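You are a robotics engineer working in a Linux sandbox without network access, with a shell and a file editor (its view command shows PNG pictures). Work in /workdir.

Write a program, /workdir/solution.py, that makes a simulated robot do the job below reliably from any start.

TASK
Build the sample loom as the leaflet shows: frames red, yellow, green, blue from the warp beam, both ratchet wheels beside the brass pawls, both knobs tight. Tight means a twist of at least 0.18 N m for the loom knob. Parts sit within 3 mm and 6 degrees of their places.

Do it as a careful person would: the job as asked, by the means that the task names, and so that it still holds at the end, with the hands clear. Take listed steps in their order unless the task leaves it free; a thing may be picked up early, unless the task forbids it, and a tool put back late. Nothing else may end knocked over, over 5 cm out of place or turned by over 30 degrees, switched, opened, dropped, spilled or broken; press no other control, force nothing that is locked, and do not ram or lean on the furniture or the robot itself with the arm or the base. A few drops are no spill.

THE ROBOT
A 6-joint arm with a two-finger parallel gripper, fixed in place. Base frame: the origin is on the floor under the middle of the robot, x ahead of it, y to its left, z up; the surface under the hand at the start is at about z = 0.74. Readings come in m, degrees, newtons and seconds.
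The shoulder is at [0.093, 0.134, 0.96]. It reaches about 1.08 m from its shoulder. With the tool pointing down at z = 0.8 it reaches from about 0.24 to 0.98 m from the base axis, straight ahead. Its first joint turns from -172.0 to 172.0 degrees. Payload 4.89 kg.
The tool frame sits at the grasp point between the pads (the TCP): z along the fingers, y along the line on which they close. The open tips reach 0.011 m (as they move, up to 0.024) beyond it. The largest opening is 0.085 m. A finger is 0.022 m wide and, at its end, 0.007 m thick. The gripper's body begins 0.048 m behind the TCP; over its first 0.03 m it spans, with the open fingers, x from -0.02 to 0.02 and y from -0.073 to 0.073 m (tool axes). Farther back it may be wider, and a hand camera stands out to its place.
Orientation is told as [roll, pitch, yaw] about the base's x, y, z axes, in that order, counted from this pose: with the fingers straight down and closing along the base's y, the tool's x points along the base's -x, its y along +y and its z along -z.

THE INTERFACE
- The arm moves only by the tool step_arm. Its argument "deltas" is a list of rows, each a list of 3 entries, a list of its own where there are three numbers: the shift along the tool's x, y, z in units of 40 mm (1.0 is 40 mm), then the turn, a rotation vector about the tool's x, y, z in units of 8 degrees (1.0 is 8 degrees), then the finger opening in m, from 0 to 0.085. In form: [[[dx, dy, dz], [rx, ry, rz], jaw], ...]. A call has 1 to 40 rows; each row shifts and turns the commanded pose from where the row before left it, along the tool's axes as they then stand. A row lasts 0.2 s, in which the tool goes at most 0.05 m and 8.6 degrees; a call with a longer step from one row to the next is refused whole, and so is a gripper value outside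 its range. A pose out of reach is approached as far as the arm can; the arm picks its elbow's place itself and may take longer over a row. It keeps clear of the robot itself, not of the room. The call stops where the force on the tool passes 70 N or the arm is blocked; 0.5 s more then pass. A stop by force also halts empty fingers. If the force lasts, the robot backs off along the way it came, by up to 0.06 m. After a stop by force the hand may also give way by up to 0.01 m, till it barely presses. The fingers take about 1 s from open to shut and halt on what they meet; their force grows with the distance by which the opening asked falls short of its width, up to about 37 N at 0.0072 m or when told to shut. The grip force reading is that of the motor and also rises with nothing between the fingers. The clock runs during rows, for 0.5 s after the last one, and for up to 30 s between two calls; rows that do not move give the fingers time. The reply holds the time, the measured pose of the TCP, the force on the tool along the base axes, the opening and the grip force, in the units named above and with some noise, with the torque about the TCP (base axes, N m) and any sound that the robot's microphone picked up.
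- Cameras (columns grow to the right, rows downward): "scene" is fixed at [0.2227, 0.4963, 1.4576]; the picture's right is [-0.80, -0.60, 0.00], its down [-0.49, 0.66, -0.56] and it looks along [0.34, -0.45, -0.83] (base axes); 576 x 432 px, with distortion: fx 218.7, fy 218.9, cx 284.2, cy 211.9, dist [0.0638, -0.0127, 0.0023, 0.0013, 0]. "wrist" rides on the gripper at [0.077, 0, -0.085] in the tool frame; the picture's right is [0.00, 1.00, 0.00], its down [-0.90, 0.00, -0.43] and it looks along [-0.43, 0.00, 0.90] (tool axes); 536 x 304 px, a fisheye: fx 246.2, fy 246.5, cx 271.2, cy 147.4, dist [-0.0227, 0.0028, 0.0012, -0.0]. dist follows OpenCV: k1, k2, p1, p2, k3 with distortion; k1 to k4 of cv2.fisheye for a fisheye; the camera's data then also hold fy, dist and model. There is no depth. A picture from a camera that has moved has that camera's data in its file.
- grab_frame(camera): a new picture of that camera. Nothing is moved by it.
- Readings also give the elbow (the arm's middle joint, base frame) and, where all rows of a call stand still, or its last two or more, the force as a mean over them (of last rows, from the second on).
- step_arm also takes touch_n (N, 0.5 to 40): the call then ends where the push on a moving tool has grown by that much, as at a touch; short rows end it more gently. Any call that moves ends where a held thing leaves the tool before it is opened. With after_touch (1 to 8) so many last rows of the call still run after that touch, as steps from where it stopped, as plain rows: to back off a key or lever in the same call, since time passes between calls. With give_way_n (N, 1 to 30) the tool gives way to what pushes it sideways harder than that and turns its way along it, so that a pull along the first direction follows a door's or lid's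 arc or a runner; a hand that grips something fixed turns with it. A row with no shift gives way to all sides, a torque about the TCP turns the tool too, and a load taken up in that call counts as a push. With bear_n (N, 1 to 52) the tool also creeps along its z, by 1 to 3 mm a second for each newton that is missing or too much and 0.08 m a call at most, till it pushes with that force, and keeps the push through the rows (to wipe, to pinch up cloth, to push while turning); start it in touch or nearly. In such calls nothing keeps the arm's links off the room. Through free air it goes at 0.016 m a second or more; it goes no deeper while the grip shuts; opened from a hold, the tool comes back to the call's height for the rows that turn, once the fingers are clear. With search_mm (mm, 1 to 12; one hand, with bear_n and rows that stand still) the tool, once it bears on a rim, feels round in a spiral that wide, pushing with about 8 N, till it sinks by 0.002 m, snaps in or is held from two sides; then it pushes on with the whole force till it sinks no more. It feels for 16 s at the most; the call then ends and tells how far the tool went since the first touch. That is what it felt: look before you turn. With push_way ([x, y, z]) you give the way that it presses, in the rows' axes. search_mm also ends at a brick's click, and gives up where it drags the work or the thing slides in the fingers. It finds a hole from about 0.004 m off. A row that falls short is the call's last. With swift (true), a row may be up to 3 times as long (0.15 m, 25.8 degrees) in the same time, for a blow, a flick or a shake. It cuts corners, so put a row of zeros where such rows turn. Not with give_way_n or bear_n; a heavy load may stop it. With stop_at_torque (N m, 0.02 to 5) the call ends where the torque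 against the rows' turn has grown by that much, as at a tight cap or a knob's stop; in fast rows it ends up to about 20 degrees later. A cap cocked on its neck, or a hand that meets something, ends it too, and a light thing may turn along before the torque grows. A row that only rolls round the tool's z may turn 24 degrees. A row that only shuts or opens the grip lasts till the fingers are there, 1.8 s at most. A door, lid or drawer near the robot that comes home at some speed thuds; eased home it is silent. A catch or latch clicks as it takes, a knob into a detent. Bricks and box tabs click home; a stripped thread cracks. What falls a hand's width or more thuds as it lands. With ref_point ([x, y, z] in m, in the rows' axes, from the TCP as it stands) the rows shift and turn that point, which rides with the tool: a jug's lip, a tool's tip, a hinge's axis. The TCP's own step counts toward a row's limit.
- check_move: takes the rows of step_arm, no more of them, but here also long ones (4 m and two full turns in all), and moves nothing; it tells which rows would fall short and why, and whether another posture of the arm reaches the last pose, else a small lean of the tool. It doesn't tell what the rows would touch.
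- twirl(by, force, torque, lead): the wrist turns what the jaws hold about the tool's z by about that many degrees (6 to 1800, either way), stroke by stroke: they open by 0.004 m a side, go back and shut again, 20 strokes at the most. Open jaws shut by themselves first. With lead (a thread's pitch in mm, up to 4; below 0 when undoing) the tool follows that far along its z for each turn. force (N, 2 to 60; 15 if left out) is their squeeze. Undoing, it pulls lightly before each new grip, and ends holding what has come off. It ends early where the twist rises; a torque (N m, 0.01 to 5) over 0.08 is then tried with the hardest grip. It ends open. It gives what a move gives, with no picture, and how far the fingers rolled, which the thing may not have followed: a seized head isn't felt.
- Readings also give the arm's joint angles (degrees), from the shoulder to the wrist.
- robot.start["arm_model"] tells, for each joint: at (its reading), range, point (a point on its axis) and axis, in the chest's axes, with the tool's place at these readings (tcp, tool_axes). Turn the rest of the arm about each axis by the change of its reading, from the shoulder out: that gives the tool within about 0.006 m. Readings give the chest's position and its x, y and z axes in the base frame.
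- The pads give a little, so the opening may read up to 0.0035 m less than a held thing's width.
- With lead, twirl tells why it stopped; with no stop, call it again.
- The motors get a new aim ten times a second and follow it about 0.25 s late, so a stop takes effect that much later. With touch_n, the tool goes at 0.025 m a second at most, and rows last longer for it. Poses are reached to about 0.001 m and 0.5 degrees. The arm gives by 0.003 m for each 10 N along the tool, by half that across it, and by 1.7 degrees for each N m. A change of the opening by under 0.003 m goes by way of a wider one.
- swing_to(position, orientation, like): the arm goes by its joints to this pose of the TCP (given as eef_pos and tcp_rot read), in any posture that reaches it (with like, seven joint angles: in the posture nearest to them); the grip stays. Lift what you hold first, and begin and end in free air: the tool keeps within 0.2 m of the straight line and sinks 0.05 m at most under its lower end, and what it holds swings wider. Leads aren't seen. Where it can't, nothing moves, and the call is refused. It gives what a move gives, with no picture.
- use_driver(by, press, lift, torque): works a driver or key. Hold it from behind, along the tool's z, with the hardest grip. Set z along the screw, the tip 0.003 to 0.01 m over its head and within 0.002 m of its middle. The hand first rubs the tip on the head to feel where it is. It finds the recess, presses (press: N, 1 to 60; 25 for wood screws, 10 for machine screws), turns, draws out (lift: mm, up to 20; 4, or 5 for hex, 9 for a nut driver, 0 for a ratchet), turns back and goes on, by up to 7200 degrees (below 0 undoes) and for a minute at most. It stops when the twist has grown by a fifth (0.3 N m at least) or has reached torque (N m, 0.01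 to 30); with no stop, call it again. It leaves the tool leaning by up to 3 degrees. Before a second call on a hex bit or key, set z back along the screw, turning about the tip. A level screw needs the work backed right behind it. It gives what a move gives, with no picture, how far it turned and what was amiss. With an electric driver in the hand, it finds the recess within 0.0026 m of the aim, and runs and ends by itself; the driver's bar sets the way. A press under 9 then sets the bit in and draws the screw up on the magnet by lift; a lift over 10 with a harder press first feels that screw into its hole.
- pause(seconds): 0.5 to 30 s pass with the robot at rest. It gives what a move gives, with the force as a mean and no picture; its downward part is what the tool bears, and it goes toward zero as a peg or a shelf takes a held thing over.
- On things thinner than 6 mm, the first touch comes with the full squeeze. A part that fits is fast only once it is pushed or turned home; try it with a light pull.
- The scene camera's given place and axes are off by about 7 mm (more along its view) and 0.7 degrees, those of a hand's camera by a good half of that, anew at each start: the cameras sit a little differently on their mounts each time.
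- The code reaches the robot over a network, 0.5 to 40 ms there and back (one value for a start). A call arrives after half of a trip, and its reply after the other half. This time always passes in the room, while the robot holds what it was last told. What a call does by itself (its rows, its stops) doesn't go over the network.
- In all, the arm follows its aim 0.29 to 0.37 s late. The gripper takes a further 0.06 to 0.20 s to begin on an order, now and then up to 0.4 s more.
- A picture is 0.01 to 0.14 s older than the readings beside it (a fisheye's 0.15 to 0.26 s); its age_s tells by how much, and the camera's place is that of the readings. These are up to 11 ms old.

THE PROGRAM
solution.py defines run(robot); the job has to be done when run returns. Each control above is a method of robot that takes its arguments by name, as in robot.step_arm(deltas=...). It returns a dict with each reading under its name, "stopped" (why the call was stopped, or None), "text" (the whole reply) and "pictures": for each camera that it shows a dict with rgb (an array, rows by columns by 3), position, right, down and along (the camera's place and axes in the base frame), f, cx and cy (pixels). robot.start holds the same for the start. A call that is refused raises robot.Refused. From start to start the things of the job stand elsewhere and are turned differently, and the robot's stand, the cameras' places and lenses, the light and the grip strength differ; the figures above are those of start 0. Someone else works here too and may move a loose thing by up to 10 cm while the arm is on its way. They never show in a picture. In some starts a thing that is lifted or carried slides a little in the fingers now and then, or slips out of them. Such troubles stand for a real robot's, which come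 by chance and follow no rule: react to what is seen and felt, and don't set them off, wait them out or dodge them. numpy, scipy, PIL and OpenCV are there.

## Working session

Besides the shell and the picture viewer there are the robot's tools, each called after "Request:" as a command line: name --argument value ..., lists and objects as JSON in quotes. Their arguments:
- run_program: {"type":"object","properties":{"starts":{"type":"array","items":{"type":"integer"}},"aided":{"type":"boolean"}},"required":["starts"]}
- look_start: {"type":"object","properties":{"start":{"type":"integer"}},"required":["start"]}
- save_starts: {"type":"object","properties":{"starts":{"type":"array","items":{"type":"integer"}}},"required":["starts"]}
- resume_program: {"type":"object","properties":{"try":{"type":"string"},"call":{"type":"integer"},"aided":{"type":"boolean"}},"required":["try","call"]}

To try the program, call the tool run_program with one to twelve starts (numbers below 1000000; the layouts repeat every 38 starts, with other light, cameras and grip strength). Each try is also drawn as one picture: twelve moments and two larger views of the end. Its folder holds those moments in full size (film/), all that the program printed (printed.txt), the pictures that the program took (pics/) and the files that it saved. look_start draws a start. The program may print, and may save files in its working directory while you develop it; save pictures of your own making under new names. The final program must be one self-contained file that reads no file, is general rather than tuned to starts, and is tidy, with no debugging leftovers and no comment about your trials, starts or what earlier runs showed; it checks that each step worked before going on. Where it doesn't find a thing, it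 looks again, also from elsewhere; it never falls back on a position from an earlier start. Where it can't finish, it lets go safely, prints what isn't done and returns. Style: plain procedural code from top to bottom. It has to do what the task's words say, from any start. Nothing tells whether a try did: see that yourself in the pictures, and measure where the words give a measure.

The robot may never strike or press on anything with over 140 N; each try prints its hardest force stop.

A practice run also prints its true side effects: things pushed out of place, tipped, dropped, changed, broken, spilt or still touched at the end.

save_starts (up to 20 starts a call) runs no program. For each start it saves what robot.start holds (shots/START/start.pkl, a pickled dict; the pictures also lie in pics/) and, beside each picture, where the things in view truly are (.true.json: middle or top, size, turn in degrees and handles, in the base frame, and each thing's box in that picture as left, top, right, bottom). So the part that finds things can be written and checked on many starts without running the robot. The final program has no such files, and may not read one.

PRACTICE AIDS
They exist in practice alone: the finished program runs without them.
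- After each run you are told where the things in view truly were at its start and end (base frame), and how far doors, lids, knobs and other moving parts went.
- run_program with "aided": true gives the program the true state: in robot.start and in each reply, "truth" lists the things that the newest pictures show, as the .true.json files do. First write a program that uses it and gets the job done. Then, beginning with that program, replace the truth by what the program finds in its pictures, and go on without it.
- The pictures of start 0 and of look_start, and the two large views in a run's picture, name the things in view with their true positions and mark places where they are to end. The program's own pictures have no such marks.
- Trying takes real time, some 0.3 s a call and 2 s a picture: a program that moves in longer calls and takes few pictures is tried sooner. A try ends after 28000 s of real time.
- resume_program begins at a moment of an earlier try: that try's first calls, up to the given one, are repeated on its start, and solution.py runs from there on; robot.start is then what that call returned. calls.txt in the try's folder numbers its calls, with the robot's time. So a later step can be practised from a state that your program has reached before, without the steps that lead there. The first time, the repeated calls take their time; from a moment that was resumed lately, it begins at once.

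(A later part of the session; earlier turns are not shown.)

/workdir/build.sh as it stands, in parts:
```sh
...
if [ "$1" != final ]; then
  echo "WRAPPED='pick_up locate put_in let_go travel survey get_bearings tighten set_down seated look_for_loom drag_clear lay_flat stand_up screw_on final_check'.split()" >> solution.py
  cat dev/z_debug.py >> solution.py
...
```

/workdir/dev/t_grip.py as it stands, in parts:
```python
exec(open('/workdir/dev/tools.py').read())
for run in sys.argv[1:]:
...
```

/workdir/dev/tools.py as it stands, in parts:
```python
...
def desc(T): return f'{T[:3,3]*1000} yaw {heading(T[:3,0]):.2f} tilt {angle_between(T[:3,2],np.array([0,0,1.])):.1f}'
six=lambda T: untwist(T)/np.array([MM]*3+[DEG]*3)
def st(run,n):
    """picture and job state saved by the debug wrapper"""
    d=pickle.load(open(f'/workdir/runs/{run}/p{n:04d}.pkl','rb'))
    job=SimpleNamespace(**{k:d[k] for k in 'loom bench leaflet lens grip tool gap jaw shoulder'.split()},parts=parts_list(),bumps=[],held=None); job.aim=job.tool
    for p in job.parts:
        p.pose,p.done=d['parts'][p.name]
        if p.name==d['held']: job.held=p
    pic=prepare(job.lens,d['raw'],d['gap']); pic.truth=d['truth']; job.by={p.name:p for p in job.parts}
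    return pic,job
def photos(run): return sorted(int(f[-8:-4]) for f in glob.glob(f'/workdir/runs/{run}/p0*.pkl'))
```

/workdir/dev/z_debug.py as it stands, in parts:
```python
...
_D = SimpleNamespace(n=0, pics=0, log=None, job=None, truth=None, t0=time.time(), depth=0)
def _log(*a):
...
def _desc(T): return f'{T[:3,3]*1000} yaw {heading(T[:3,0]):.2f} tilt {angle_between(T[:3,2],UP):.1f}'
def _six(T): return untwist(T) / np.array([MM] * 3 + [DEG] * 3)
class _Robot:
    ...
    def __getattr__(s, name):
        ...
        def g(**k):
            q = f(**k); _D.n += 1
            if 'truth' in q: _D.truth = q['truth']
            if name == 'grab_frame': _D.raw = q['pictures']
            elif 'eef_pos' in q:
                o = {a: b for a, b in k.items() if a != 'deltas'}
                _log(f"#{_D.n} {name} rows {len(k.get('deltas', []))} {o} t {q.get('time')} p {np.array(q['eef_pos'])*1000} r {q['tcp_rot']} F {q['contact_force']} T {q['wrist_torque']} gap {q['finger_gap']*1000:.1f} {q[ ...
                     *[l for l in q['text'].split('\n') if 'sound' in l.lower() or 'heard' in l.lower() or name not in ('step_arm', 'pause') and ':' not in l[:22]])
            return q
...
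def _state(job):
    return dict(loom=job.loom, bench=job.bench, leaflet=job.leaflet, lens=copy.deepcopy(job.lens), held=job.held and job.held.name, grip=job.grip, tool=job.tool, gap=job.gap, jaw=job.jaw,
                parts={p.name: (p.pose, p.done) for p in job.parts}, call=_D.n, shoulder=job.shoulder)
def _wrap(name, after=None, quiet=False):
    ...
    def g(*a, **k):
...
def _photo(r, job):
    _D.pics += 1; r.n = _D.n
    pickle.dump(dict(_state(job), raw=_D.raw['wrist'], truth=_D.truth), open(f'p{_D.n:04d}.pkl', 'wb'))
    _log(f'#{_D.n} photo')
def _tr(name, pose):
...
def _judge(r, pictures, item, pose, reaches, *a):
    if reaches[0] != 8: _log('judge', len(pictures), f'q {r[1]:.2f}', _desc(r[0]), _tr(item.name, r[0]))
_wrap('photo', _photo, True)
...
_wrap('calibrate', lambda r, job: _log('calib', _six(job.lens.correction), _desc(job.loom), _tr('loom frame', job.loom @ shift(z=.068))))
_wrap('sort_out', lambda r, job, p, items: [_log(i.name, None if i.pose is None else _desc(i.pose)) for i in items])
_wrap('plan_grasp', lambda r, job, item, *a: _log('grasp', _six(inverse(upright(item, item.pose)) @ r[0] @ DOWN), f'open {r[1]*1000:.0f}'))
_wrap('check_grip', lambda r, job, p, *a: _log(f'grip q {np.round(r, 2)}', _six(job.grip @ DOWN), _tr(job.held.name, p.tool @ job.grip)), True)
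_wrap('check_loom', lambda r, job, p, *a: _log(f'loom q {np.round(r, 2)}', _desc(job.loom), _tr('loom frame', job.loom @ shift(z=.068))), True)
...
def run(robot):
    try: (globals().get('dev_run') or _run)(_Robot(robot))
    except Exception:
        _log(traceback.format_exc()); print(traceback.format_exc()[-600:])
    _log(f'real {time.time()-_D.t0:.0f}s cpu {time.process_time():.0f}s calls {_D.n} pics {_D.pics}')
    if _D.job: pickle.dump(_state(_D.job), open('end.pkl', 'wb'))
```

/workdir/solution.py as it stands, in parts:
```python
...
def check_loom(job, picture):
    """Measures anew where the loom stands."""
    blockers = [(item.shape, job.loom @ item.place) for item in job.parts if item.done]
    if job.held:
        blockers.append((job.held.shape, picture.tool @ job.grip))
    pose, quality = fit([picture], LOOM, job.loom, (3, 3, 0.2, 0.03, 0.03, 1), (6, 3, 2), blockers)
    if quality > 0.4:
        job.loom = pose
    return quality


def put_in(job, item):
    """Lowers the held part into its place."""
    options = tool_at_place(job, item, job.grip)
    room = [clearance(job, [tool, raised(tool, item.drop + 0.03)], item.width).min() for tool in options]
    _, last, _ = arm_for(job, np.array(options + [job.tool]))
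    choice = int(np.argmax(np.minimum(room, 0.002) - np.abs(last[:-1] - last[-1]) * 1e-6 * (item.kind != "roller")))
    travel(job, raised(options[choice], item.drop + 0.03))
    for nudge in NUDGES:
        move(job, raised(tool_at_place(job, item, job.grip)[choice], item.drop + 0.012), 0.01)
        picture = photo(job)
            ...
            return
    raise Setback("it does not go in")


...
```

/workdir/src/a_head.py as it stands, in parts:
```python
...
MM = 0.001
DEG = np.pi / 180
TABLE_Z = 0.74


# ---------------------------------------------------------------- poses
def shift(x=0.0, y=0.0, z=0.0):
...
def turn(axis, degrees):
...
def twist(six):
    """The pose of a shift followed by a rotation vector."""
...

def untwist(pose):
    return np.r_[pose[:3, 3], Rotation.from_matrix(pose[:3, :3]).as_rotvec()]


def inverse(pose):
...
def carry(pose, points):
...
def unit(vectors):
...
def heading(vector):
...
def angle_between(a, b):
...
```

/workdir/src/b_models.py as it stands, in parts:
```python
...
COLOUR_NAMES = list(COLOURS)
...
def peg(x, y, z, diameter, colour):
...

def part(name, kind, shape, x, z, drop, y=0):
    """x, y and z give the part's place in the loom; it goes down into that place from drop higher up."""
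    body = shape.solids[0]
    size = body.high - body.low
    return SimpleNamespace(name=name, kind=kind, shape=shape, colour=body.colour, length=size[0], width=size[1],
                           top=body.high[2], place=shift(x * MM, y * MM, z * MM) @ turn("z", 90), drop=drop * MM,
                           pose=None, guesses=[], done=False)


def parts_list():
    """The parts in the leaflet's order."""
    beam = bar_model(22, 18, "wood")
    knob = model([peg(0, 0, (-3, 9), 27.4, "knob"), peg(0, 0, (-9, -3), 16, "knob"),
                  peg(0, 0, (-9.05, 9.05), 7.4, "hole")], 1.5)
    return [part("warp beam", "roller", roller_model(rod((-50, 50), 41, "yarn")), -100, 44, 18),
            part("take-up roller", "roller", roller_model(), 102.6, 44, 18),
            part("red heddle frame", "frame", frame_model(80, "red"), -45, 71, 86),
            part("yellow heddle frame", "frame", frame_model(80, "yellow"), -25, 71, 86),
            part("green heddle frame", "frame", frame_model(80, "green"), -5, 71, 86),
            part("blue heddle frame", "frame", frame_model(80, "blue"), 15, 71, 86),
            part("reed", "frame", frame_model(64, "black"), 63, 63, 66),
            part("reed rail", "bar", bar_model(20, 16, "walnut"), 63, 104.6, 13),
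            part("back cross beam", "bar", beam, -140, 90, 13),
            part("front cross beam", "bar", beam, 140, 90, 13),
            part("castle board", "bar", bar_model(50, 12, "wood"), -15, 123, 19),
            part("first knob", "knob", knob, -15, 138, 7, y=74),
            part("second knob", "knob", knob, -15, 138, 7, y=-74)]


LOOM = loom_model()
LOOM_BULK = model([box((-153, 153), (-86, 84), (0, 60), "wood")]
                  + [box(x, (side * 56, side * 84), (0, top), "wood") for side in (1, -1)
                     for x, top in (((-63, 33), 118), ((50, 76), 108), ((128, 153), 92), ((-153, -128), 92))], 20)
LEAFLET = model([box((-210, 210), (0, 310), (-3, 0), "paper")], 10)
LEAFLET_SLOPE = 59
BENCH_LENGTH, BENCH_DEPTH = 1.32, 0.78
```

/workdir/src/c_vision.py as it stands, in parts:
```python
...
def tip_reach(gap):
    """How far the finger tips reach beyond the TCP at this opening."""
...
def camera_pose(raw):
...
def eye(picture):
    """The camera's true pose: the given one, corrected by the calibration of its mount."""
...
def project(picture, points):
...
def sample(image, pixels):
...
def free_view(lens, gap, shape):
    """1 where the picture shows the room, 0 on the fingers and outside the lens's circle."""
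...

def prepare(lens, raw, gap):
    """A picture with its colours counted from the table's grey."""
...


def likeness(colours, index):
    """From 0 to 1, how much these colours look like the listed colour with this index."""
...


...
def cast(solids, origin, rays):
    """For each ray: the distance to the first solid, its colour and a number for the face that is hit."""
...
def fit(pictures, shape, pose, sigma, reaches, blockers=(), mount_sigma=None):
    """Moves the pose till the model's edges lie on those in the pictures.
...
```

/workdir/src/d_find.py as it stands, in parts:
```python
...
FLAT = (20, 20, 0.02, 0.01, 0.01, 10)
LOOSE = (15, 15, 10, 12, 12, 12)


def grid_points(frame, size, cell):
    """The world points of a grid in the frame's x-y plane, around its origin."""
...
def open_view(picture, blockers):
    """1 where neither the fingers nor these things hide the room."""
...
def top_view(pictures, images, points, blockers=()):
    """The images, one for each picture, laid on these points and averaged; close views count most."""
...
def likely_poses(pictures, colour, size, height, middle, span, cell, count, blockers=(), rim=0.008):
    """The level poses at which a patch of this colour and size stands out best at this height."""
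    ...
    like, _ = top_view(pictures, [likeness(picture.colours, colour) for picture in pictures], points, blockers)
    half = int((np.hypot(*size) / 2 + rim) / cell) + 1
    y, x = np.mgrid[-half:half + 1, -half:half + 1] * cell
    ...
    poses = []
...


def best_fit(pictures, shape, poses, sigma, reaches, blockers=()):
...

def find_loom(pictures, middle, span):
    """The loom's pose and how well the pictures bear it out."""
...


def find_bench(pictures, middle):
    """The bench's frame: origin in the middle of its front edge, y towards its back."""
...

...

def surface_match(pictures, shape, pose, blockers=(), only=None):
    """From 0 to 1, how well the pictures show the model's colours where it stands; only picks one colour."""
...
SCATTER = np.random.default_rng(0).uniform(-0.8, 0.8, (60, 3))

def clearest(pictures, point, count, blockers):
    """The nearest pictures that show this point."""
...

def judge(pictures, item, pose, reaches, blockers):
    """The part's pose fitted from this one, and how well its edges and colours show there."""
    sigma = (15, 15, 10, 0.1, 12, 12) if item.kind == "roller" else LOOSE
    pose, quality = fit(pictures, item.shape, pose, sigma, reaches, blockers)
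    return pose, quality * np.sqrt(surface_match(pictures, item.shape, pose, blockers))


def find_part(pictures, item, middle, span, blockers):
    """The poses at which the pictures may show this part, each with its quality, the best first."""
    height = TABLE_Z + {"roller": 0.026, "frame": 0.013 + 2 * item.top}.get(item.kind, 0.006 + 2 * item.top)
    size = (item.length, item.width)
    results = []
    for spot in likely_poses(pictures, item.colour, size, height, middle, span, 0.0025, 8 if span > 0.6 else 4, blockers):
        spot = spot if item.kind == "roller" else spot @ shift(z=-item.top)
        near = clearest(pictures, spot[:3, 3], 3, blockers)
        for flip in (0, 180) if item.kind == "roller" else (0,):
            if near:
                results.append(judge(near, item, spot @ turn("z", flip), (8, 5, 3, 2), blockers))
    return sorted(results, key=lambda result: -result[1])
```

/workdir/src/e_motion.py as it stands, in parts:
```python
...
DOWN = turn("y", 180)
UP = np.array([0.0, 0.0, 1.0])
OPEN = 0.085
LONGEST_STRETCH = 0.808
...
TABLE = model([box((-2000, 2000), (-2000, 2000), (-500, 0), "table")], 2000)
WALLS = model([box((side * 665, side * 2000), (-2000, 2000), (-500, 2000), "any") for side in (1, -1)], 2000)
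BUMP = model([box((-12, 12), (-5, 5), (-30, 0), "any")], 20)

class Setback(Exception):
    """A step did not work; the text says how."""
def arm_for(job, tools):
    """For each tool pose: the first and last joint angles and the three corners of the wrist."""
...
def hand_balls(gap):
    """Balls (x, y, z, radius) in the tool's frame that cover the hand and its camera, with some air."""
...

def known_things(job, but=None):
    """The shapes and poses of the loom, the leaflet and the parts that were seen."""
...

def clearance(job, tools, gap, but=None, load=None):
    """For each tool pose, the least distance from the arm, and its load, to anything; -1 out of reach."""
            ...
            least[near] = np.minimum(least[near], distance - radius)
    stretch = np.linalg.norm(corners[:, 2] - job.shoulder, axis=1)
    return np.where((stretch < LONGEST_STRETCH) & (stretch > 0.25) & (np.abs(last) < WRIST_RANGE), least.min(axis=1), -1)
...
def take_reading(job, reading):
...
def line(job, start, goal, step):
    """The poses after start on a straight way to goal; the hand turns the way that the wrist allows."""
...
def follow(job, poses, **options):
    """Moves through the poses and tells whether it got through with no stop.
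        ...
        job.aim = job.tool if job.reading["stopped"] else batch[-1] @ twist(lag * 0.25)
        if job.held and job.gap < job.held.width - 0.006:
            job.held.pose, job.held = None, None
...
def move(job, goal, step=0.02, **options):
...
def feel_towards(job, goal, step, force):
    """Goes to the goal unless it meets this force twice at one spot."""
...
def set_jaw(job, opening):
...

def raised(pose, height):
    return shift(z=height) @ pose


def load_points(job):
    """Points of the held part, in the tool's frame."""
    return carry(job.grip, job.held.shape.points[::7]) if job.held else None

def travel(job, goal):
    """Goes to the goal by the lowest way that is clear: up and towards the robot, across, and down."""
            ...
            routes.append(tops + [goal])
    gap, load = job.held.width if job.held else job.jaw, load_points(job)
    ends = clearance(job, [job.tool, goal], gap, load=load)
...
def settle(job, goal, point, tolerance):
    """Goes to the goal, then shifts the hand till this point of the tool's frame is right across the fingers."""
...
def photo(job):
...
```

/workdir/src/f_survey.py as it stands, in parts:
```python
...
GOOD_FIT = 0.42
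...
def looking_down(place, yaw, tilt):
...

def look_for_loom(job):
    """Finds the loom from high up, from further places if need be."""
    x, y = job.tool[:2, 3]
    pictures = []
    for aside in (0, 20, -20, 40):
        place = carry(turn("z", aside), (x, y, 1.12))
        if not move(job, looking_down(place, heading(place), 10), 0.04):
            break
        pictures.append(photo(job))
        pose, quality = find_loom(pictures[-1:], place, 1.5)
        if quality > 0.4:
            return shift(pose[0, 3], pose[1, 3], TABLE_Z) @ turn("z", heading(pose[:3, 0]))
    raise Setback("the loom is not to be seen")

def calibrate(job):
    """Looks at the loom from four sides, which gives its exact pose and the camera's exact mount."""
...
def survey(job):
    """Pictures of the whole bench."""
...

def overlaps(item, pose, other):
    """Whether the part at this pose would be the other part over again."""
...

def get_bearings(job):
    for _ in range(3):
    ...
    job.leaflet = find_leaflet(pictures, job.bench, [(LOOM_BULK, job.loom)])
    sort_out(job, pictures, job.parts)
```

```bash
cd /workdir; cp -r src dev/src_v1; python3 - <<'E'
def sub(f,a,b):
    s=open(f).read(); assert s.count(a)==1,(f,a,s.count(a)); open(f,'w').write(s.replace(a,b))
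def between(f,a,b,new):
    s=open(f).read(); i=s.index(a); j=s.index(b,i) if b else len(s); open(f,'w').write(s[:i]+new+s[j:])
sub('src/a_head.py','TABLE_Z = 0.74\n','TABLE_Z = 0.74\nUP = np.array([0.0, 0.0, 1.0])\n')
sub('src/e_motion.py','UP = np.array([0.0, 0.0, 1.0])\n','')
sub('src/e_motion.py','''def raised(pose, height):
    return shift(z=height) @ pose


''','')
sub('src/a_head.py','def untwist(pose):','''def raised(pose, height):
    return shift(z=height) @ pose


def untwist(pose):''')
between('src/b_models.py','def part(name','def parts_list','''def part(name, kind, shape, x, z, drop, y=0):
    """x, y and z give the part's place in the loom; it goes down into that place from drop higher up.

    Its rests are the ways in which it can lie, each with the quarter turns that bring it upright.
    """
    body = shape.solids[0]
    half = body.high if kind == "roller" else shape.high
    rests = [(0, np.eye(4))]
    if kind != "roller":
        rests += [(2 if kind == "knob" else 0, turn("x", 180)), (1, turn("y", 90)), (1, turn("y", -90))]
    if kind in ("frame", "bar"):
        rests += [(2, turn("x", 90)), (2, turn("x", -90))]
    return SimpleNamespace(name=name, kind=kind, shape=shape, colour=body.colour, half=half, rests=rests,
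                           place=shift(x * MM, y * MM, z * MM) @ turn("z", 90), drop=drop * MM,
                           pose=None, guesses=[], done=False)


def spun(item, pose, direction):
    """A round part's pose, turned about its own axis till its y lies nearest to this direction."""
    x, y, z = direction @ pose[:3, :3]
    if item.kind == "roller":
        return pose @ turn("x", heading([y, z]))
    return pose @ turn("z", heading([y, -x])) if item.kind == "knob" else pose


def stance(item, pose):
    """How the part lies: its quarter turns from upright, its frame turned z upward, and that frame's turn back."""
    pose = spun(item, pose, np.cross(UP, pose[:3, 2 if item.kind == "knob" else 0]))
    turns, rest = max(item.rests, key=lambda option: (pose @ option[1].T)[2, 2] + 0.2 * (option[0] == 0))
    return turns, pose @ rest.T, rest


def half_sizes(item, rest):
    return np.abs(rest[:3, :3]) @ item.half


''')
sub('src/b_models.py','peg(0, 0, (-3, 9), 27.4, "knob"), peg(0, 0, (-9, -3), 16, "knob")','peg(0, 0, (-4, 9), 27.3, "knob"), peg(0, 0, (-9, -4), 18, "knob")')
between('src/c_vision.py','def prepare(','def likeness','''def table_grey(seen):
    """The commonest of these colours that a grey table may have."""
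    few = seen[::25]
    crowd = (np.abs(few[:, None] - few) < [0.03, 0.03, 0.3]).all(axis=2).mean(axis=1)
    oddness = (((few - [0.03, -0.1, 4.95]) / [0.05, 0.06, 0.25]) ** 2).sum(axis=1) / 2
    grey = few[(np.log(crowd) - oddness).argmax()]
    for _ in range(2):
        grey = np.median(seen[(np.abs(seen - grey) < [0.04, 0.04, 0.6]).all(axis=1)], axis=0)
    return grey


def prepare(lens, raw, gap):
    """A picture with its colours counted from the table's grey."""
    rgb = cv2.GaussianBlur(raw["rgb"].astype(np.float32), (0, 0), 0.6)
    logs = np.log(rgb + 4)
    colours = np.dstack([logs[..., 0] - logs[..., 1], logs[..., 2] - logs[..., 1], logs[..., 1]])
    free = free_view(lens, gap, rgb.shape[:2])
    seen = colours[::3, ::3][free[::3, ::3] > 0]
    if len(lens.greys) < 9:
        lens.greys.append(table_grey(seen))
    grey = np.median(lens.greys, axis=0)
    near = (np.abs(seen - grey) < [0.04, 0.04, 0.6]).all(axis=1)
    if near.mean() > 0.03:
        grey[2] = (grey[2] + np.median(seen[near, 2])) / 2
    given = camera_pose(raw)
    return SimpleNamespace(lens=lens, rgb=rgb, colours=(colours - grey).astype(np.float32), free=free,
                           given=given, tool=given @ inverse(lens.mount))


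''')
between('src/d_find.py','def find_loom','def find_bench','''def find_loom(pictures, middle, span, blockers=()):
    """The loom's pose and how well the pictures bear it out."""
    spots = likely_poses(pictures, COLOUR_NAMES.index("wood"), (0.31, 0.175), TABLE_Z + 0.05, middle, span,
                         0.006, 2, rim=0.03)
    poses = [spot @ shift(z=-0.05) @ turn("z", flip + off) for spot in spots for flip in (0, 180) for off in (-7, 7)]
    return best_fit(pictures, LOOM, poses, (40, 40, 0.02, 0.01, 0.01, 20), (20, 14, 10, 6, 3), blockers)


''')
between('src/d_find.py','def surface_match','def clearest','''def map_bare_table(pictures, bench):
    """A map of the bench: its points, and for each how far around it the table is bare."""
    points = grid_points(bench @ shift(y=BENCH_DEPTH / 2), (BENCH_LENGTH, BENCH_DEPTH), MAP_CELL)
    like, seen = top_view(pictures, [likeness(p.colours, COLOUR_NAMES.index("table")) for p in pictures], points)
    bare = np.pad((cv2.medianBlur(like, 5) > 0.5) & seen, 1).astype(np.uint8)
    return points, cv2.distanceTransform(bare, cv2.DIST_L2, 5)[1:-1, 1:-1] * MAP_CELL


def surface_match(pictures, shape, pose, blockers):
    """From 0 to 1, how well the pictures show the model's main colour where it stands."""
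    values = []
    for picture in pictures:
        origin = carry(inverse(pose), eye(picture)[:3, 3])
        rays = unit(np.vstack([(s.low + s.high + (s.high - s.low) * SCATTER) / 2 for s in shape.solids]) - origin)
        depth, colour, _ = cast(shape.solids, origin, rays)
        keep = np.isfinite(depth) & (colour == shape.solids[0].colour)
        if keep.any():
            pixels = project(picture, carry(pose, origin + rays[keep] * depth[keep, None]))
            like = likeness(sample(picture.colours, pixels), colour[keep])
            values.append(like[sample(open_view(picture, blockers), pixels) > 0.99])
    values = np.concatenate([[]] + values)
    return float(values.mean()) if len(values) > 5 else 0.0


''')
sub('src/d_find.py','LOOSE = (15, 15, 10, 12, 12, 12)\n','LOOSE = (15, 15, 10, 12, 12, 12)\nMAP_CELL = 0.004\nSCATTER = np.random.default_rng(0).uniform(-0.8, 0.8, (60, 3))\n')
between('src/d_find.py','def judge',None,'''def judge(pictures, item, pose, reaches, blockers):
    """The part's pose fitted from this one, and how well its edges and colours show there.

    A slight lean is hard to see, so the part counts as level unless a lean fits clearly better.
    """
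    pose, quality = fit(pictures, item.shape, pose, LOOSE, reaches, blockers)
    _, frame, rest = stance(item, pose)
    long = half_sizes(item, rest)[0] > 0.045
    along = frame[:3, 0] * [1, 1, long]
    level = shift(*frame[:3, 3]) @ turn("z", heading(along)) @ turn("y", angle_between(along, UP) - 90)
    if item.kind != "roller" and angle_between(level[:3, 2], frame[:3, 2]) < 15:
        sigma = np.r_[LOOSE[:3], np.array([0.05, 12 if long else 0.05, 12]) @ np.abs(rest[:3, :3])]
        other = fit(pictures, item.shape, level @ rest, sigma, reaches[-3:], blockers)
        pose, quality = other if other[1] > quality - 0.05 else (pose, quality)
    turns, frame, rest = stance(item, pose)
    pose = frame @ rest if turns else frame
    return pose, quality * np.sqrt(surface_match(pictures, item.shape, pose, blockers))


def find_part(pictures, item, middle, span, blockers, fallen=False):
    """The poses at which the pictures may show this part, upright or fallen over, each with its quality."""
    results = []
    for _, rest in item.rests[:1] + item.rests[4:5] * fallen:
        half = half_sizes(item, rest)
        rise = 0 if item.kind == "roller" else half[2]
        height = TABLE_Z + (0.026 if item.kind == "roller" else 0.013 if half[2] > 0.03 else 0.006) + 2 * rise
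        for spot in likely_poses(pictures, item.colour, 2 * half, height, middle, span, 0.0025, 8 if span > 0.6 else 4,
                                 blockers):
            near = clearest(pictures, spot[:3, 3], 3, blockers)
            results += [judge(near, item, raised(spot, -rise) @ turn("z", flip) @ rest, (8, 5, 3, 2), blockers)
                        for flip in ((0, 180) if item.kind == "roller" else (0,)) if near]
    return sorted(results, key=lambda result: -result[1])


''')
sub('src/d_find.py','''    half = int((np.hypot(*size) / 2 + rim) / cell) + 1''','''    half = int((np.hypot(size[0], size[1]) / 2 + rim) / cell) + 1''')
# motion
between('src/e_motion.py','def known_things','def clearance','''def assembly(job, but=None):
    """The shapes and poses of the loom and of the parts that are in it."""
    return [(LOOM, job.loom)] + [(item.shape, job.loom @ item.place) for item in job.parts
                                 if item.done and item is not but]


def obstacles(job, but):
    """The shapes and poses of all that the arm is known to have around it."""
    things = [(TABLE, shift(z=TABLE_Z)), (WALLS, job.bench), (LEAFLET, job.leaflet)] + assembly(job) + job.bumps
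    things += [(item.shape, item.pose) for item in job.parts if not (item.done or item is but or item is job.held)]
    return [(shape, pose) for shape, pose in things if pose is not None]


def hand_and_load(tools, gap, load):
    """The centres and radii of balls that cover the hand, and these points of its load, at each tool pose."""
    balls = np.vstack([hand_balls(gap), np.c_[load, np.zeros(len(load))]])
    return np.einsum("nij,bj->nbi", tools[:, :3, :3], balls[:, :3]) + tools[:, None, :3, 3], balls[:, 3]


''')
between('src/e_motion.py','def clearance','    stretch =','''def clearance(job, tools, gap, but=None, load=NO_LOAD):
    """For each tool pose, the least distance from the arm, and its load, to anything; -1 out of reach."""
    tools = np.asarray(tools)
    _, last, corners = arm_for(job, tools)
    centres, radii = hand_and_load(tools, gap, load)
    centres, radii = np.concatenate([centres, corners], axis=1), np.r_[radii, [0.075] * 3]
    least = np.full(centres.shape[:2], 0.05)
    for shape, pose in obstacles(job, but):
        points = carry(inverse(pose), centres)
        near = (np.maximum(shape.low - points, points - shape.high).max(axis=2) - radii) < least
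        points, radius = points[near], np.broadcast_to(radii, near.shape)[near]
        for solid in shape.solids if near.any() else ():
            offset, half = np.abs(points - (solid.low + solid.high) / 2), (solid.high - solid.low) / 2
            beyond = offset - half
            if solid.axis >= 0:
                radial = np.linalg.norm(np.delete(offset, solid.axis, axis=1), axis=1)
                beyond = np.c_[beyond[:, solid.axis], radial - half[solid.axis - 1]]
            distance = np.linalg.norm(np.maximum(beyond, 0), axis=1) + np.minimum(beyond.max(axis=1), 0)
            least[near] = np.minimum(least[near], distance - radius)
''')
sub('src/e_motion.py','BUMP = model','NO_LOAD = np.zeros((0, 3))\nBUMP = model')
sub('src/e_motion.py','job.gap < job.held.width - 0.006','job.gap < job.width - 0.006')
sub('src/e_motion.py','job.held.shape.points[::7]) if job.held else None','job.held.shape.points[::7]) if job.held else NO_LOAD')
sub('src/e_motion.py','gap, load = job.held.width if job.held else job.jaw','gap, load = job.width if job.held else job.jaw')
# survey
between('src/f_survey.py','def look_for_loom','def calibrate','''def look_for_loom(job):
    """Finds the loom from high up, from further places if need be."""
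    for bearing in (-25, -45, -5):
        place = carry(turn("z", bearing), (0.53, 0, 1.12))
        move(job, looking_down(place, bearing, 10), 0.04)
        pose, quality = find_loom([photo(job)], place, 1.5)
        if quality > 0.4:
            return pose
    raise Setback("the loom is not to be seen")


''')
between('src/f_survey.py','def overlaps','def get_bearings','''def overlaps(pose, other):
    """Whether a part at this pose would be the other part over again."""
    parallel = other.kind == "knob" or abs(pose[:3, 0] @ other.pose[:3, 0]) > 0.95
    return parallel and (np.abs(carry(inverse(other.pose), pose[:3, 3])) < other.half + 0.003).all()


def sort_out(job, pictures):
    """Finds the loose parts in the survey's pictures; where two claim one spot, the better fit has it."""
    blockers = [(LOOM_BULK, job.loom)] + assembly(job)[1:] + [(LEAFLET, job.leaflet)] * (job.leaflet is not None)
    items = [item for item in job.parts if not item.done]
    found, claims = {}, []
    for item in items:
        if id(item.shape) not in found:
            found[id(item.shape)] = find_part(pictures, item, carry(job.bench, (0, 0.3, 0)), 1.5, blockers, item.handled)
        item.pose, item.guesses = None, [pose for pose, quality in found[id(item.shape)] if quality > 0.1]
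        claims += [(quality, item, pose) for pose, quality in found[id(item.shape)] if quality > 0.25]
    for _, item, pose in sorted(claims, key=lambda claim: -claim[0]):
        if item.pose is None and not any(overlaps(pose, other) for other in items if other.pose is not None):
            item.pose = pose


''')
sub('src/f_survey.py','''    sort_out(job, pictures, job.parts)''','''    job.bare = map_bare_table(pictures, job.bench)
    sort_out(job, pictures)''')
sub('src/b_models.py','pose=None, guesses=[], done=False','pose=None, guesses=[], handled=False, done=False')
E
cat > src/g_pick.py <<'E'
# ---------------------------------------------------------------- choosing a grasp

STEEPEST_LEAN = 62
OFFSETS = {"roller": (10, 0, 20, -15, 36, -36), "frame": (15, 8, 24, 0, -12, 36, -28, 50),
           "bar": (8, 0, 20, -15, 36, -36, 55, -55, 72), "knob": (0,)}


def square_in_hand(item, grip):
    """The pads centre the part between them and turn its sides flat against them."""
    grip = spun(item, grip, np.array([0, np.copysign(1, -grip[0, 0]), 0]))
    across = grip[:3, np.abs(grip[1, :3]).argmax()]
    square = twist(np.r_[0, 0, 0, np.cross(across, [0, np.sign(across[1]), 0])]) @ grip
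    square[:3, 3] = grip[:3, 3] * [1, 0, 1]
    return square


def ways_into_place(job, item):
    """The poses at which the part is in its place, each with a spin of its own."""
    place = job.loom @ item.place
    if item.kind == "roller":
        return [place @ turn("x", roll) for roll in (0, 10, -10)]
    return [place @ turn("z", spin) for spin in range(0, 360, 30 if item.kind == "knob" else 180)]


def room_in_place(job, item, grip):
    """For each way into its place, the room that the arm has when it holds the part like this."""
    tools = [way @ inverse(grip) for way in ways_into_place(job, item)]
    if item.kind == "knob" and angle_between(grip[:3, 2], -UP) > 4:
        return np.full(len(tools), -1.0)
    return np.minimum(*[clearance(job, [raised(tool, height) for tool in tools], 2 * item.half[1], but=item)
                        for height in (0, item.drop + 0.03)])


def bare_spots(job):
    """Places with bare table around them and within easy reach."""
    points, bare = job.bare
    merit = np.minimum(bare, 0.11) - 0.15 * np.abs(np.linalg.norm((points - job.shoulder)[..., :2], axis=2) - 0.52)
    spots = []
    for _ in range(10):
        spots.append(points[np.unravel_index(merit.argmax(), merit.shape)])
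        merit[np.linalg.norm(points - spots[-1], axis=2) < 0.07] = -1
    return spots


def resting_tool(job, item, grip, width, most_turns):
    """The tool pose that sets the part down on bare table, at most so many turns from upright; or None."""
    load = carry(grip, item.shape.points[::7])
    for turns, rest in sorted(item.rests, key=lambda option: option[0]):
        tool = raised(rest, -carry(rest, item.shape.points)[:, 2].min()) @ inverse(grip)
        if turns > most_turns or angle_between(tool[:3, 2], -UP) > STEEPEST_LEAN:
            continue
        tools = np.array([shift(*spot) @ turn("z", yaw) @ tool for spot in bare_spots(job) for yaw in range(0, 360, 30)])
        centres, radii = hand_and_load(tools, width + 0.02, load)
        cells = carry(inverse(job.bench), centres - job.bare[0][0, 0] + job.bench[:3, 3])[..., :2] / MAP_CELL
        low = centres[..., 2] - radii < TABLE_Z + 0.04
        room = np.where(low, sample(job.bare[1], cells) - radii, 1).min(axis=1)
        room = np.minimum(room, clearance(job, shift(z=0.04) @ tools, width + 0.02, item, load))
        room[clearance(job, tools, width + 0.01, item) < 0.5 * MM] = -1
        if room.max() > 0.008:
            return tools[(np.minimum(room, 0.03) - np.abs(arm_for(job, tools)[1]) * 5e-5).argmax()]
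    return None


def grasp_options(item, turns, half):
    """Ways to hold the part, as (cost, offset along it, flip, pitch, roll, air between it and the pads), the best first."""
    offsets = OFFSETS[item.kind] if turns == 0 or item.kind == "knob" else np.array([1, -1]) * max(half[0] / MM - 11, 0)
    flips = range(0, 360, 20) if item.kind == "knob" and turns != 1 else (0, 180)
    rolls = (0, 10, -10, 20, -20, 28, -28, 36, -36) if item.kind == "roller" else (0,)
    pitches = (0, 8, 16, 24, 32, 40, 48) if turns == 0 else (32, 40, 48, 56)
    return sorted({(abs(offset - offsets[0]) * 0.5 * (turns == 0) + pitch + 0.7 * abs(roll) + 20 - air,
                    offset * MM, flip, side * pitch, roll, air * MM)
                   for offset in offsets for flip in flips for roll in rolls for air in (20, 12, 7)
                   for pitch in pitches for side in (1, -1)})


def best_grasp(job, item, like, direct):
    """The best grasp from which the part can go into its place (direct) or be set down better; or None."""
    turns, frame, rest = stance(item, item.pose)
    half = half_sizes(item, rest)
    width = 2 * half[1]
    best = np.inf, None
    for cost, offset, flip, pitch, roll, air in grasp_options(item, turns, half):
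        if cost >= best[0]:
            break
        lean = turn("x", roll) @ turn("y", pitch)
        sink = 0.011 * abs(np.sin(pitch * DEG))
        if item.kind == "roller":
            touch = shift(x=-offset) @ lean @ shift(z=-0.01 * (1 - abs(roll) / 60) + sink / 2)
        else:
            depth = -0.004 if item.kind == "knob" else half[2] - 0.017
            touch = shift(-offset, 0, max(depth, 0.0025 - half[2] + sink)) @ lean
        tool = frame @ turn("z", flip) @ touch @ DOWN @ shift(z=-tip_reach(width))
        _, last, _ = arm_for(job, np.array([tool, job.tool if like is None else like]))
        cost += abs(last[0] - last[1]) / (60 if like is None else 10) + 60 * abs(tool[2, 1]) * (item.kind == "knob")
        opening = min(width + air, OPEN)
        way = [tool @ shift(z=-back) for back in (0, 0.01, 0.02, 0.04, 0.07)] + [raised(tool, 0.03)]
        if cost >= best[0] or min(clearance(job, way, opening).min(), clearance(job, [tool], width, item)[0]) < 0.5 * MM:
            continue
        beside = [tool @ shift(x, y, -0.004) for x, y in ((0.004, 0), (-0.004, 0), (0, 0.004), (0, -0.004))]
        cost += max(0, 2 * MM - clearance(job, beside, opening, item).min()) / MM * 4
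        grip = square_in_hand(item, inverse(tool) @ item.pose)
        if cost < best[0] and (room_in_place(job, item, grip).max() > 0 if direct
                               else resting_tool(job, item, grip, width, max(turns - 1, 0)) is not None):
            best = cost, SimpleNamespace(tool=tool, opening=opening, width=width, direct=direct)
    return best[1]


def plan_grasp(job, item, like=None):
    upright = stance(item, item.pose)[0] == 0
    return upright and best_grasp(job, item, like, True) or best_grasp(job, item, like, False)


# ---------------------------------------------------------------- picking up

def look_closely(job, item, grasp):
    """Two pictures of the part: one from aside, one from over the grasp."""
    middle = item.pose[:3, 3]
    aims = [grasp.tool] if grasp else [looking_down(middle + 0.05 * UP, heading(middle) + yaw, tilt)
                                       for tilt in (0, -15, 15, -30, 30) for yaw in (0, 90, -90)]
    pictures = []
    for views in ([shift(-0.02, side * aside, -back) for back in (0.13, 0.09, 0.17) for aside in (0.07, 0.04)
                   for side in (1, -1)], [shift(z=-back) for back in (0.07, 0.09, 0.05, 0.12)]):
        tools = [aim @ view for aim in aims for view in views]
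        room = np.minimum(clearance(job, tools, OPEN), 0.02)
        if room.max() > 0.003:
            travel(job, tools[room.argmax()])
            pictures.append(photo(job))
    return pictures


def other_ways_up(item, pose):
    """The poses that a part seen from afar at this pose may truly have."""
    if item.kind == "knob":
        return [shift(*pose[:3, 3]) @ turn("z", yaw) @ turn("y", tilt)
                for tilt in (0, 45, 90, 180) for yaw in range(0, 360, 45 if tilt % 180 else 360)]
    return [pose, pose @ turn("z", 180)] if item.kind == "roller" else [pose]


def locate(job, item):
    """Finds the part's exact pose, wherever it has got to, and returns a grasp for it."""
    if job.jaw < OPEN:
        set_jaw(job, OPEN)
    for _ in range(6):
        if item.pose is None and not item.guesses:
            sort_out(job, survey(job))
            if item.pose is None and not item.guesses:
                break
        if item.pose is None:
            item.pose = item.guesses[0]
        guess, blockers = item.pose, assembly(job)
        item.guesses = [other for other in item.guesses if np.linalg.norm(other[:3, 3] - guess[:3, 3]) > 0.02]
        grasp = plan_grasp(job, item)
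        pictures = look_closely(job, item, grasp)
        if not pictures:
            item.pose = None
            continue
        pose, quality = max((judge(pictures, item, start, (16, 10, 6, 3, 2), blockers) for start in other_ways_up(item, guess)),
                            key=lambda result: result[1])
        if min(quality, judge(pictures[-1:], item, pose, (2,), blockers)[1]) > GOOD_FIT:
            item.pose = pose
            grasp = plan_grasp(job, item, grasp and grasp.tool)
            if grasp:
                return grasp
            raise Setback("there is no room to take it")
        job.bumps = []
        nearby = find_part(pictures[-1:], item, guess[:3, 3], 0.45, blockers, item.handled)
        item.pose = nearby[0][0] if nearby and nearby[0][1] > 0.35 else None
    raise Setback("it is not to be found")


def back_off(job, trouble):
    move(job, job.tool @ shift(z=-0.05))
    raise Setback(trouble)


def pick_up(job, item):
    """Takes the part and tells whether it can go straight into its place."""
    grasp = locate(job, item)
    tool, way = grasp.tool, grasp.tool[:3, 2]
    job.jaw = grasp.opening
    if np.linalg.norm(np.cross(job.tool[:3, 3] - tool[:3, 3], way)) > 0.02 or angle_between(job.tool[:3, 0], tool[:3, 0]) > 10:
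        travel(job, tool @ shift(z=-0.06))
    settle(job, tool @ shift(z=-0.032), (0, 0, 0.02), 1.2 * MM)
    pose, quality = judge([photo(job)], item, item.pose, (5, 3, 2), assembly(job))
    if quality < 0.3 or np.linalg.norm(np.cross(pose[:3, 3] - item.pose[:3, 3], way)) > 0.004:
        back_off(job, "it is no longer where it was")
    if not feel_towards(job, tool, 0.003, 3.5):
        if (tool[:3, 3] - job.tool[:3, 3]) @ way > 0.005:
            job.bumps += [(BUMP, job.tool @ shift(0, side * (job.jaw / 2 + 0.0035), tip_reach(job.jaw)) @ DOWN)
                          for side in (1, -1)]
            back_off(job, "a finger met something")
        move(job, job.tool @ shift(z=-0.002))
    item.handled = True
    set_jaw(job, 0)
    job.grip, job.width = square_in_hand(item, inverse(job.tool) @ item.pose), grasp.width
    if abs(job.gap + 0.0015 - grasp.width) > 0.0035 or check_grip(job, item, photo(job)) < 0.25:
        set_jaw(job, grasp.opening)
        back_off(job, "the fingers did not shut on it as planned")
    job.held = item
    move(job, raised(job.aim, 0.03), 0.006)
    return grasp.direct


def check_grip(job, item, picture):
    """Measures anew how the part sits in the fingers, where it may have slid or tipped."""
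    across = np.abs(job.grip[1, :3]).round()
    sigma = np.r_[4 - 3.5 * across, 0.4 + 2.6 * across]
    blockers = assembly(job)
    pose, quality = fit([picture], item.shape, picture.tool @ job.grip, sigma, (12, 8, 5, 3, 2), blockers)
    if quality < 0.6:
        starts = [picture.tool @ shift(z=slide) @ turn("y", tip) @ job.grip for slide in (0, 0.005, 0.01) for tip in (0, 5, -5)]
        other = best_fit([picture], item.shape, starts[1:], sigma, (8, 5, 3, 2), blockers)
        pose, quality = other if other[1] > quality + 0.18 else (pose, quality)
    if quality > 0.3:
        job.grip = inverse(picture.tool) @ pose
    return quality


E
cat > src/h_place.py <<'E'
# ---------------------------------------------------------------- putting down

NUDGES = np.array([(0, 0), (0, 0), (0, 0.8), (0, -0.8), (0.8, 0), (-0.8, 0), (0, 1.6), (0, -1.6)])


def let_go(job, item):
    set_jaw(job, job.width + (0.0045 if job.width < 0.01 else 0.01))
    job.held, item.pose = None, job.tool @ job.grip
    back = job.aim @ shift(z=-0.03)
    follow(job, line(job, job.aim, back, 0.006) + line(job, back, raised(back, 0.04), 0.02))


def set_down(job, item):
    """Puts the held part on bare table, as near to upright as the grip allows."""
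    tool = resting_tool(job, item, job.grip, job.width, 2)
    if tool is None:
        raise Setback("there is no room to set it down")
    travel(job, raised(tool, 0.05))
    place = tool @ job.grip
    check_grip(job, item, photo(job))
    tool = place @ inverse(job.grip)
    move(job, raised(tool, 0.02), 0.01)
    feel_towards(job, raised(tool, -0.004), 0.0015, 3.5)
    let_go(job, item)


def check_loom(job, picture):
    """Measures anew where the loom stands."""
    blockers = assembly(job)[1:] + ([(job.held.shape, picture.tool @ job.grip)] if job.held else [])
    pose, quality = fit([picture], LOOM, job.loom, (3, 3, 0.02, 0.01, 0.01, 1), (6, 3, 2), blockers)
    if quality > 0.4:
        job.loom = pose
    return quality


def put_in(job, item):
    """Lowers the held part into its place."""
    room = room_in_place(job, item, job.grip)
    tools = np.array([way @ inverse(job.grip) for way in ways_into_place(job, item)] + [job.tool])
    last = arm_for(job, tools)[1]
    spin = np.abs(last[:-1] - last[-1] * (item.kind != "knob")) * (item.kind != "roller")
    choice = int(np.argmax(np.minimum(room, 0.002) - spin * 1e-6))
    travel(job, raised(tools[choice], item.drop + 0.03))
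    for nudge in NUDGES:
        move(job, raised(ways_into_place(job, item)[choice] @ inverse(job.grip), item.drop + 0.014), 0.01)
        picture = photo(job)
        check_grip(job, item, picture)
        check_loom(job, picture)
        if room_in_place(job, item, job.grip)[choice] < -0.002:
            raise Setback("it has shifted too far in the fingers")
        goal = shift(*job.loom[:3, :2] @ nudge * MM) @ ways_into_place(job, item)[choice] @ inverse(job.grip)
        settle(job, raised(goal, item.drop + 0.005), carry(job.grip, (0, 0, -item.half[2])), 0.5 * MM)
        goal = shift(*(job.aim[:3, 3] - goal[:3, 3]) * [1, 1, 0]) @ goal
        if feel_towards(job, raised(goal, item.drop - 0.005), 0.0012, 3.5):
            if item.drop < 0.02 or feel_towards(job, raised(goal, 0.006), 0.004, 9):
                feel_towards(job, raised(goal, -0.003), 0.0012, 5)
        if job.tool[2, 3] - goal[2, 3] < (0.0025 if item.kind != "knob" else 0.009):
            return
    raise Setback("it does not go in")


def tighten(job, item):
    job.held = None
    for k in range(10):
        r = job.robot.twirl(by=360, force=15, torque=0.25, lead=1.0)
        take_reading(job, r)
        job.aim = job.tool
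        photo(job)
        if r["stopped"] and "twist" in r["stopped"]:
            break


def seated(job, item):
    """Whether a new picture shows the part in its place."""
    picture = photo(job)
    check_loom(job, picture)
    place = job.loom @ item.place
    pose, quality = fit([picture], item.shape, place, (3, 3, 3, 1, 3, 1), (8, 5, 3, 2), assembly(job))
    job.seat = quality, inverse(place) @ pose
    return True


E
cat > src/k_run.py <<'E'
# ---------------------------------------------------------------- the job

def new_job(robot):
    start, raw = robot.start, robot.start["pictures"]["wrist"]
    job = SimpleNamespace(robot=robot, jaw=OPEN, held=None, grip=None, width=None, loom=None, bench=None, leaflet=None,
                          bare=None, bumps=[], parts=parts_list(),
                          shoulder=np.add(start["chest position"], start["arm_model"]["point"][0]))
    take_reading(job, start)
    job.aim = job.tool
    job.lens = SimpleNamespace(focal=np.array([raw["f"], raw["fy"]]), centre=np.array([raw["cx"], raw["cy"]]),
                               dist=np.array(raw["dist"]), mount=inverse(job.tool) @ camera_pose(raw),
                               correction=np.eye(4), margin=19, greys=[])
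    return job


def build_in(job, item):
    """Brings one part into its place, trying anew after each setback."""
    job.bumps = []
    for _ in range(8):
        try:
            if job.held or not pick_up(job, item):
                set_down(job, item)
                continue
            put_in(job, item)
            if item.kind == "knob":
                tighten(job, item)
            let_go(job, item)
            item.done = seated(job, item)
            if item.done:
                return
        except Setback as setback:
            print(f"{item.name}: {setback}")
    raise Setback(f"the {item.name} could not be put in")


def run(robot):
    job = new_job(robot)
    get_bearings(job)
    for item in job.parts:
        build_in(job, item)
E
python3 - <<'E'
def sub(f,a,b):
    s=open(f).read(); assert s.count(a)==1,(f,a,s.count(a)); open(f,'w').write(s.replace(a,b))
f='/workdir/dev/z_debug.py'
sub(f,"""_wrap('sort_out', lambda r, job, p, items: [_log(i.name, None if i.pose is None else _desc(i.pose)) for i in items])""","""_wrap('sort_out', lambda r, job, p: [_log(i.name, None if i.pose is None else _desc(i.pose) + _tr(i.name, i.pose)) for i in job.parts if not i.done])""")
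sub(f,"""_log('grasp', _six(inverse(upright(item, item.pose)) @ r[0] @ DOWN), f'open {r[1]*1000:.0f}'))""","""_log('grasp', *([_six(inverse(stance(item, item.pose)[1]) @ r.tool @ DOWN), f'open {r.opening*1000:.0f} direct {r.direct} turns {stance(item, item.pose)[0]}'] if r else [None])))
_wrap('seated', lambda r, job, item: _log(f'seat {r} q {job.seat[0]:.2f}', _six(job.seat[1]), _tr(item.name, job.loom @ item.place)) if hasattr(job, 'seat') else _log('seat', r), True)""")
sub(f,"""lambda r, job, p, *a: _log(f'grip q {np.round(r, 2)}', _six(job.grip @ DOWN), _tr(job.held.name, p.tool @ job.grip)), True)""","""lambda r, job, item, p, *a: _log(f'grip q {np.round(r, 2)}', _six(job.grip @ DOWN), _tr(item.name, p.tool @ job.grip)), True)""")
sub(f,"""if reaches[0] != 8: _log('judge',""","""if reaches[0] != 8 and (item.kind != 'knob' or reaches[0] != 16 or r[1] > 0.55): _log('judge',""")
sub(f,"call=_D.n,","call=_D.n, width=job.width,")
sub(f,"""_log(f'#{_D.n} photo')""","""_log(f'#{_D.n} photo', *([(t['centre'], t['yaw'], t['tilt']) for t in _D.truth or [] if 'knob' in t['name'] and t['centre'][2] > 0.85]))""")
sub(f,"pickle.dump(_state(_D.job), open('end.pkl', 'wb'))","pickle.dump(dict(_state(_D.job), bare=_D.job.bare), open('end.pkl', 'wb'))")
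sub(f,"print(traceback.format_exc()[-600:])","print(traceback.format_exc()[-200:])")
sub(f,"""name not in ('step_arm', 'pause') and ':' not in l[:22]])""","""name not in ('step_arm', 'pause') and not l.startswith(('time', 'eef', 'tcp', 'contact', 'wrist', 'finger_', 'grasp', 'elbow', 'chest', 'truth'))])""")
sub('/workdir/build.sh',"tighten set_down seated look_for_loom","tighten set_down look_for_loom")
sub('/workdir/dev/tools.py',"parts=parts_list(),bumps=[],held=None); job.aim=job.tool","parts=parts_list(),bumps=[],held=None,width=d.get('width')); job.aim=job.tool\n    try: job.bare=pickle.load(open(f'/workdir/runs/{run}/end.pkl','rb')).get('bare')\n    except OSError: pass")
E
cat > dev/x3.py <<'E'
def dev_run(robot):
    job=new_job(robot); get_bearings(job)
    roller,castle=job.parts[1],job.parts[10]
    if np.linalg.norm(roller.pose[:3,3]-castle.pose[:3,3])<0.13: build_in(job,roller)
    for item in job.parts[10:]: build_in(job,item)
E
cat > /tmp/k.py <<'E'
exec(open('/workdir/dev/tools.py').read())
for run in ('012_start4','012_start5'):
    ph=photos(run); p,job=st(run,ph[-1]); ps=[st(run,n)[0] for n in ph[5:12]]
    job.bare=map_bare_table(ps,job.bench); t0=time.time(); sort_out(job,ps); print('sort',time.time()-t0)
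    for it in job.parts:
        t0=time.time(); g=plan_grasp(job,it) if it.pose is not None else None
        print(it.name,None if it.pose is None else desc(it.pose),g and (six(inverse(stance(it,it.pose)[1])@g.tool@DOWN),g.direct),round(time.time()-t0,1))
    ps=[st(run,n)[0] for n in ph[-8:]][:2]
    k=min(job.parts[11:],key=lambda i:np.linalg.norm(i.pose[:3,3]-eye(ps[0])[:3,3])); t0=time.time()
    rs=sorted([judge(ps,k,s,(16,10,6,3,2),assembly(job)) for s in other_ways_up(k,k.pose)],key=lambda r:-r[1]); print(time.time()-t0)
    for r in rs[:6]: print(round(r[1],2),desc(r[0]))
    k.pose=rs[0][0]
    for it,pose in [(k,k.pose),(k,shift(*k.pose[:2,3],.749)@turn('x',180)),(job.parts[2],shift(*k.pose[:2,3],.744)@turn('x',90)),(job.parts[8],shift(*k.pose[:2,3],.751)@turn('z',40)@turn('x',90))]:
      it.pose=pose
      for i in range(4):
        t0=time.time(); g=plan_grasp(job,it); print(' ',it.name,desc(it.pose),stance(it,it.pose)[0],g and (six(inverse(stance(it,it.pose)[1])@g.tool@DOWN),g.direct),round(time.time()-t0,1))
        if not g or g.direct: break
        grip=square_in_hand(it,inverse(g.tool)@it.pose); it.pose=resting_tool(job,it,grip,g.width,2)@grip
        turns,frame,rest=stance(it,it.pose); it.pose=frame@rest if turns else frame
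      it.pose=None
E
OMP_NUM_THREADS=1 python3 /tmp/k.py
```

```text
sort 87.28073763847351
warp beam [ 452.46 -556.47  772.65] yaw -48.37 tilt 1.2 (array([-10.  ,   0.  ,  12.43,  -0.  ,  -0.  ,   0.  ]), True) 0.1
take-up roller [ 239.85 -727.13  765.49] yaw 29.41 tilt 7.9 (array([-10. ,   0. ,  13.7,   0. ,  -0. ,  -0. ]), True) 0.2
red heddle frame [ 808.86 -220.99  794.63] yaw 134.99 tilt 0.7 (array([ 15.  ,  -0.  ,  47.59,   0.  ,   0.  , 180.  ]), True) 0.2
yellow heddle frame [ 902.06 -128.33  794.19] yaw 135.26 tilt 0.6 (array([-15.  ,   0.  ,  47.59,  -0.  ,  -0.  ,  -0.  ]), True) 0.1
green heddle frame [ 779.71 -252.12  792.38] yaw 135.98 tilt 0.6 (array([ 15.  ,  -0.  ,  47.59,   0.  ,   0.  , 180.  ]), True) 0.2
blue heddle frame [ 870.78 -159.27  794.67] yaw 135.21 tilt 0.2 (array([-15.  ,   0.  ,  47.59,   0.  ,  -0.  ,  -0.  ]), True) 0.1
reed [ 187.5  -257.63  785.31] yaw 39.06 tilt 4.3 (array([-25.  ,  -0.  ,  37.47,  -0.  , -24.  ,  -0.  ]), True) 1.4
reed rail [ 356.32 -641.59  755.72] yaw 131.55 tilt 2.3 (array([  8.  ,   0.  ,  18.82,   0.  ,  -0.  , 180.  ]), True) 0.1
back cross beam [697.86 -51.1  760.62] yaw 21.50 tilt 2.4 (array([-8.  , -0.  , 17.72, -0.  , -0.  , -0.  ]), True) 0.0
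front cross beam [ 754.63 -105.62  760.81] yaw 44.76 tilt 0.0 (array([-8.  ,  0.  , 17.72,  0.  , -0.  , -0.  ]), True) 0.0
castle board [ 306.15 -685.11  753.24] yaw 131.21 tilt 0.1 (array([ 36. ,   0. ,  17.4,   0. ,   0. , 180. ]), True) 0.4
first knob [ 207.52 -608.06  757.01] yaw -34.36 tilt 0.0 (array([ 0.  , -0.  , 19.93,  0.  , -0.  , 20.  ]), True) 0.1
second knob [ 259.09 -429.03  747.33] yaw 59.29 tilt 0.0 (array([  0.  ,   0.  ,  19.93,  -0.  ,  -0.  , -80.  ]), True) 0.2
6.0107808113098145
0.67 [ 261.5  -430.88  753.71] yaw -53.41 tilt 90.4
0.39 [ 260.25 -429.43  748.63] yaw 103.72 tilt 6.9
0.38 [ 261.27 -430.85  746.38] yaw 129.53 tilt 90.0
0.35 [ 262.59 -429.94  751.65] yaw 174.06 tilt 90.0
0.35 [ 258.33 -428.96  754.43] yaw 39.09 tilt 54.3
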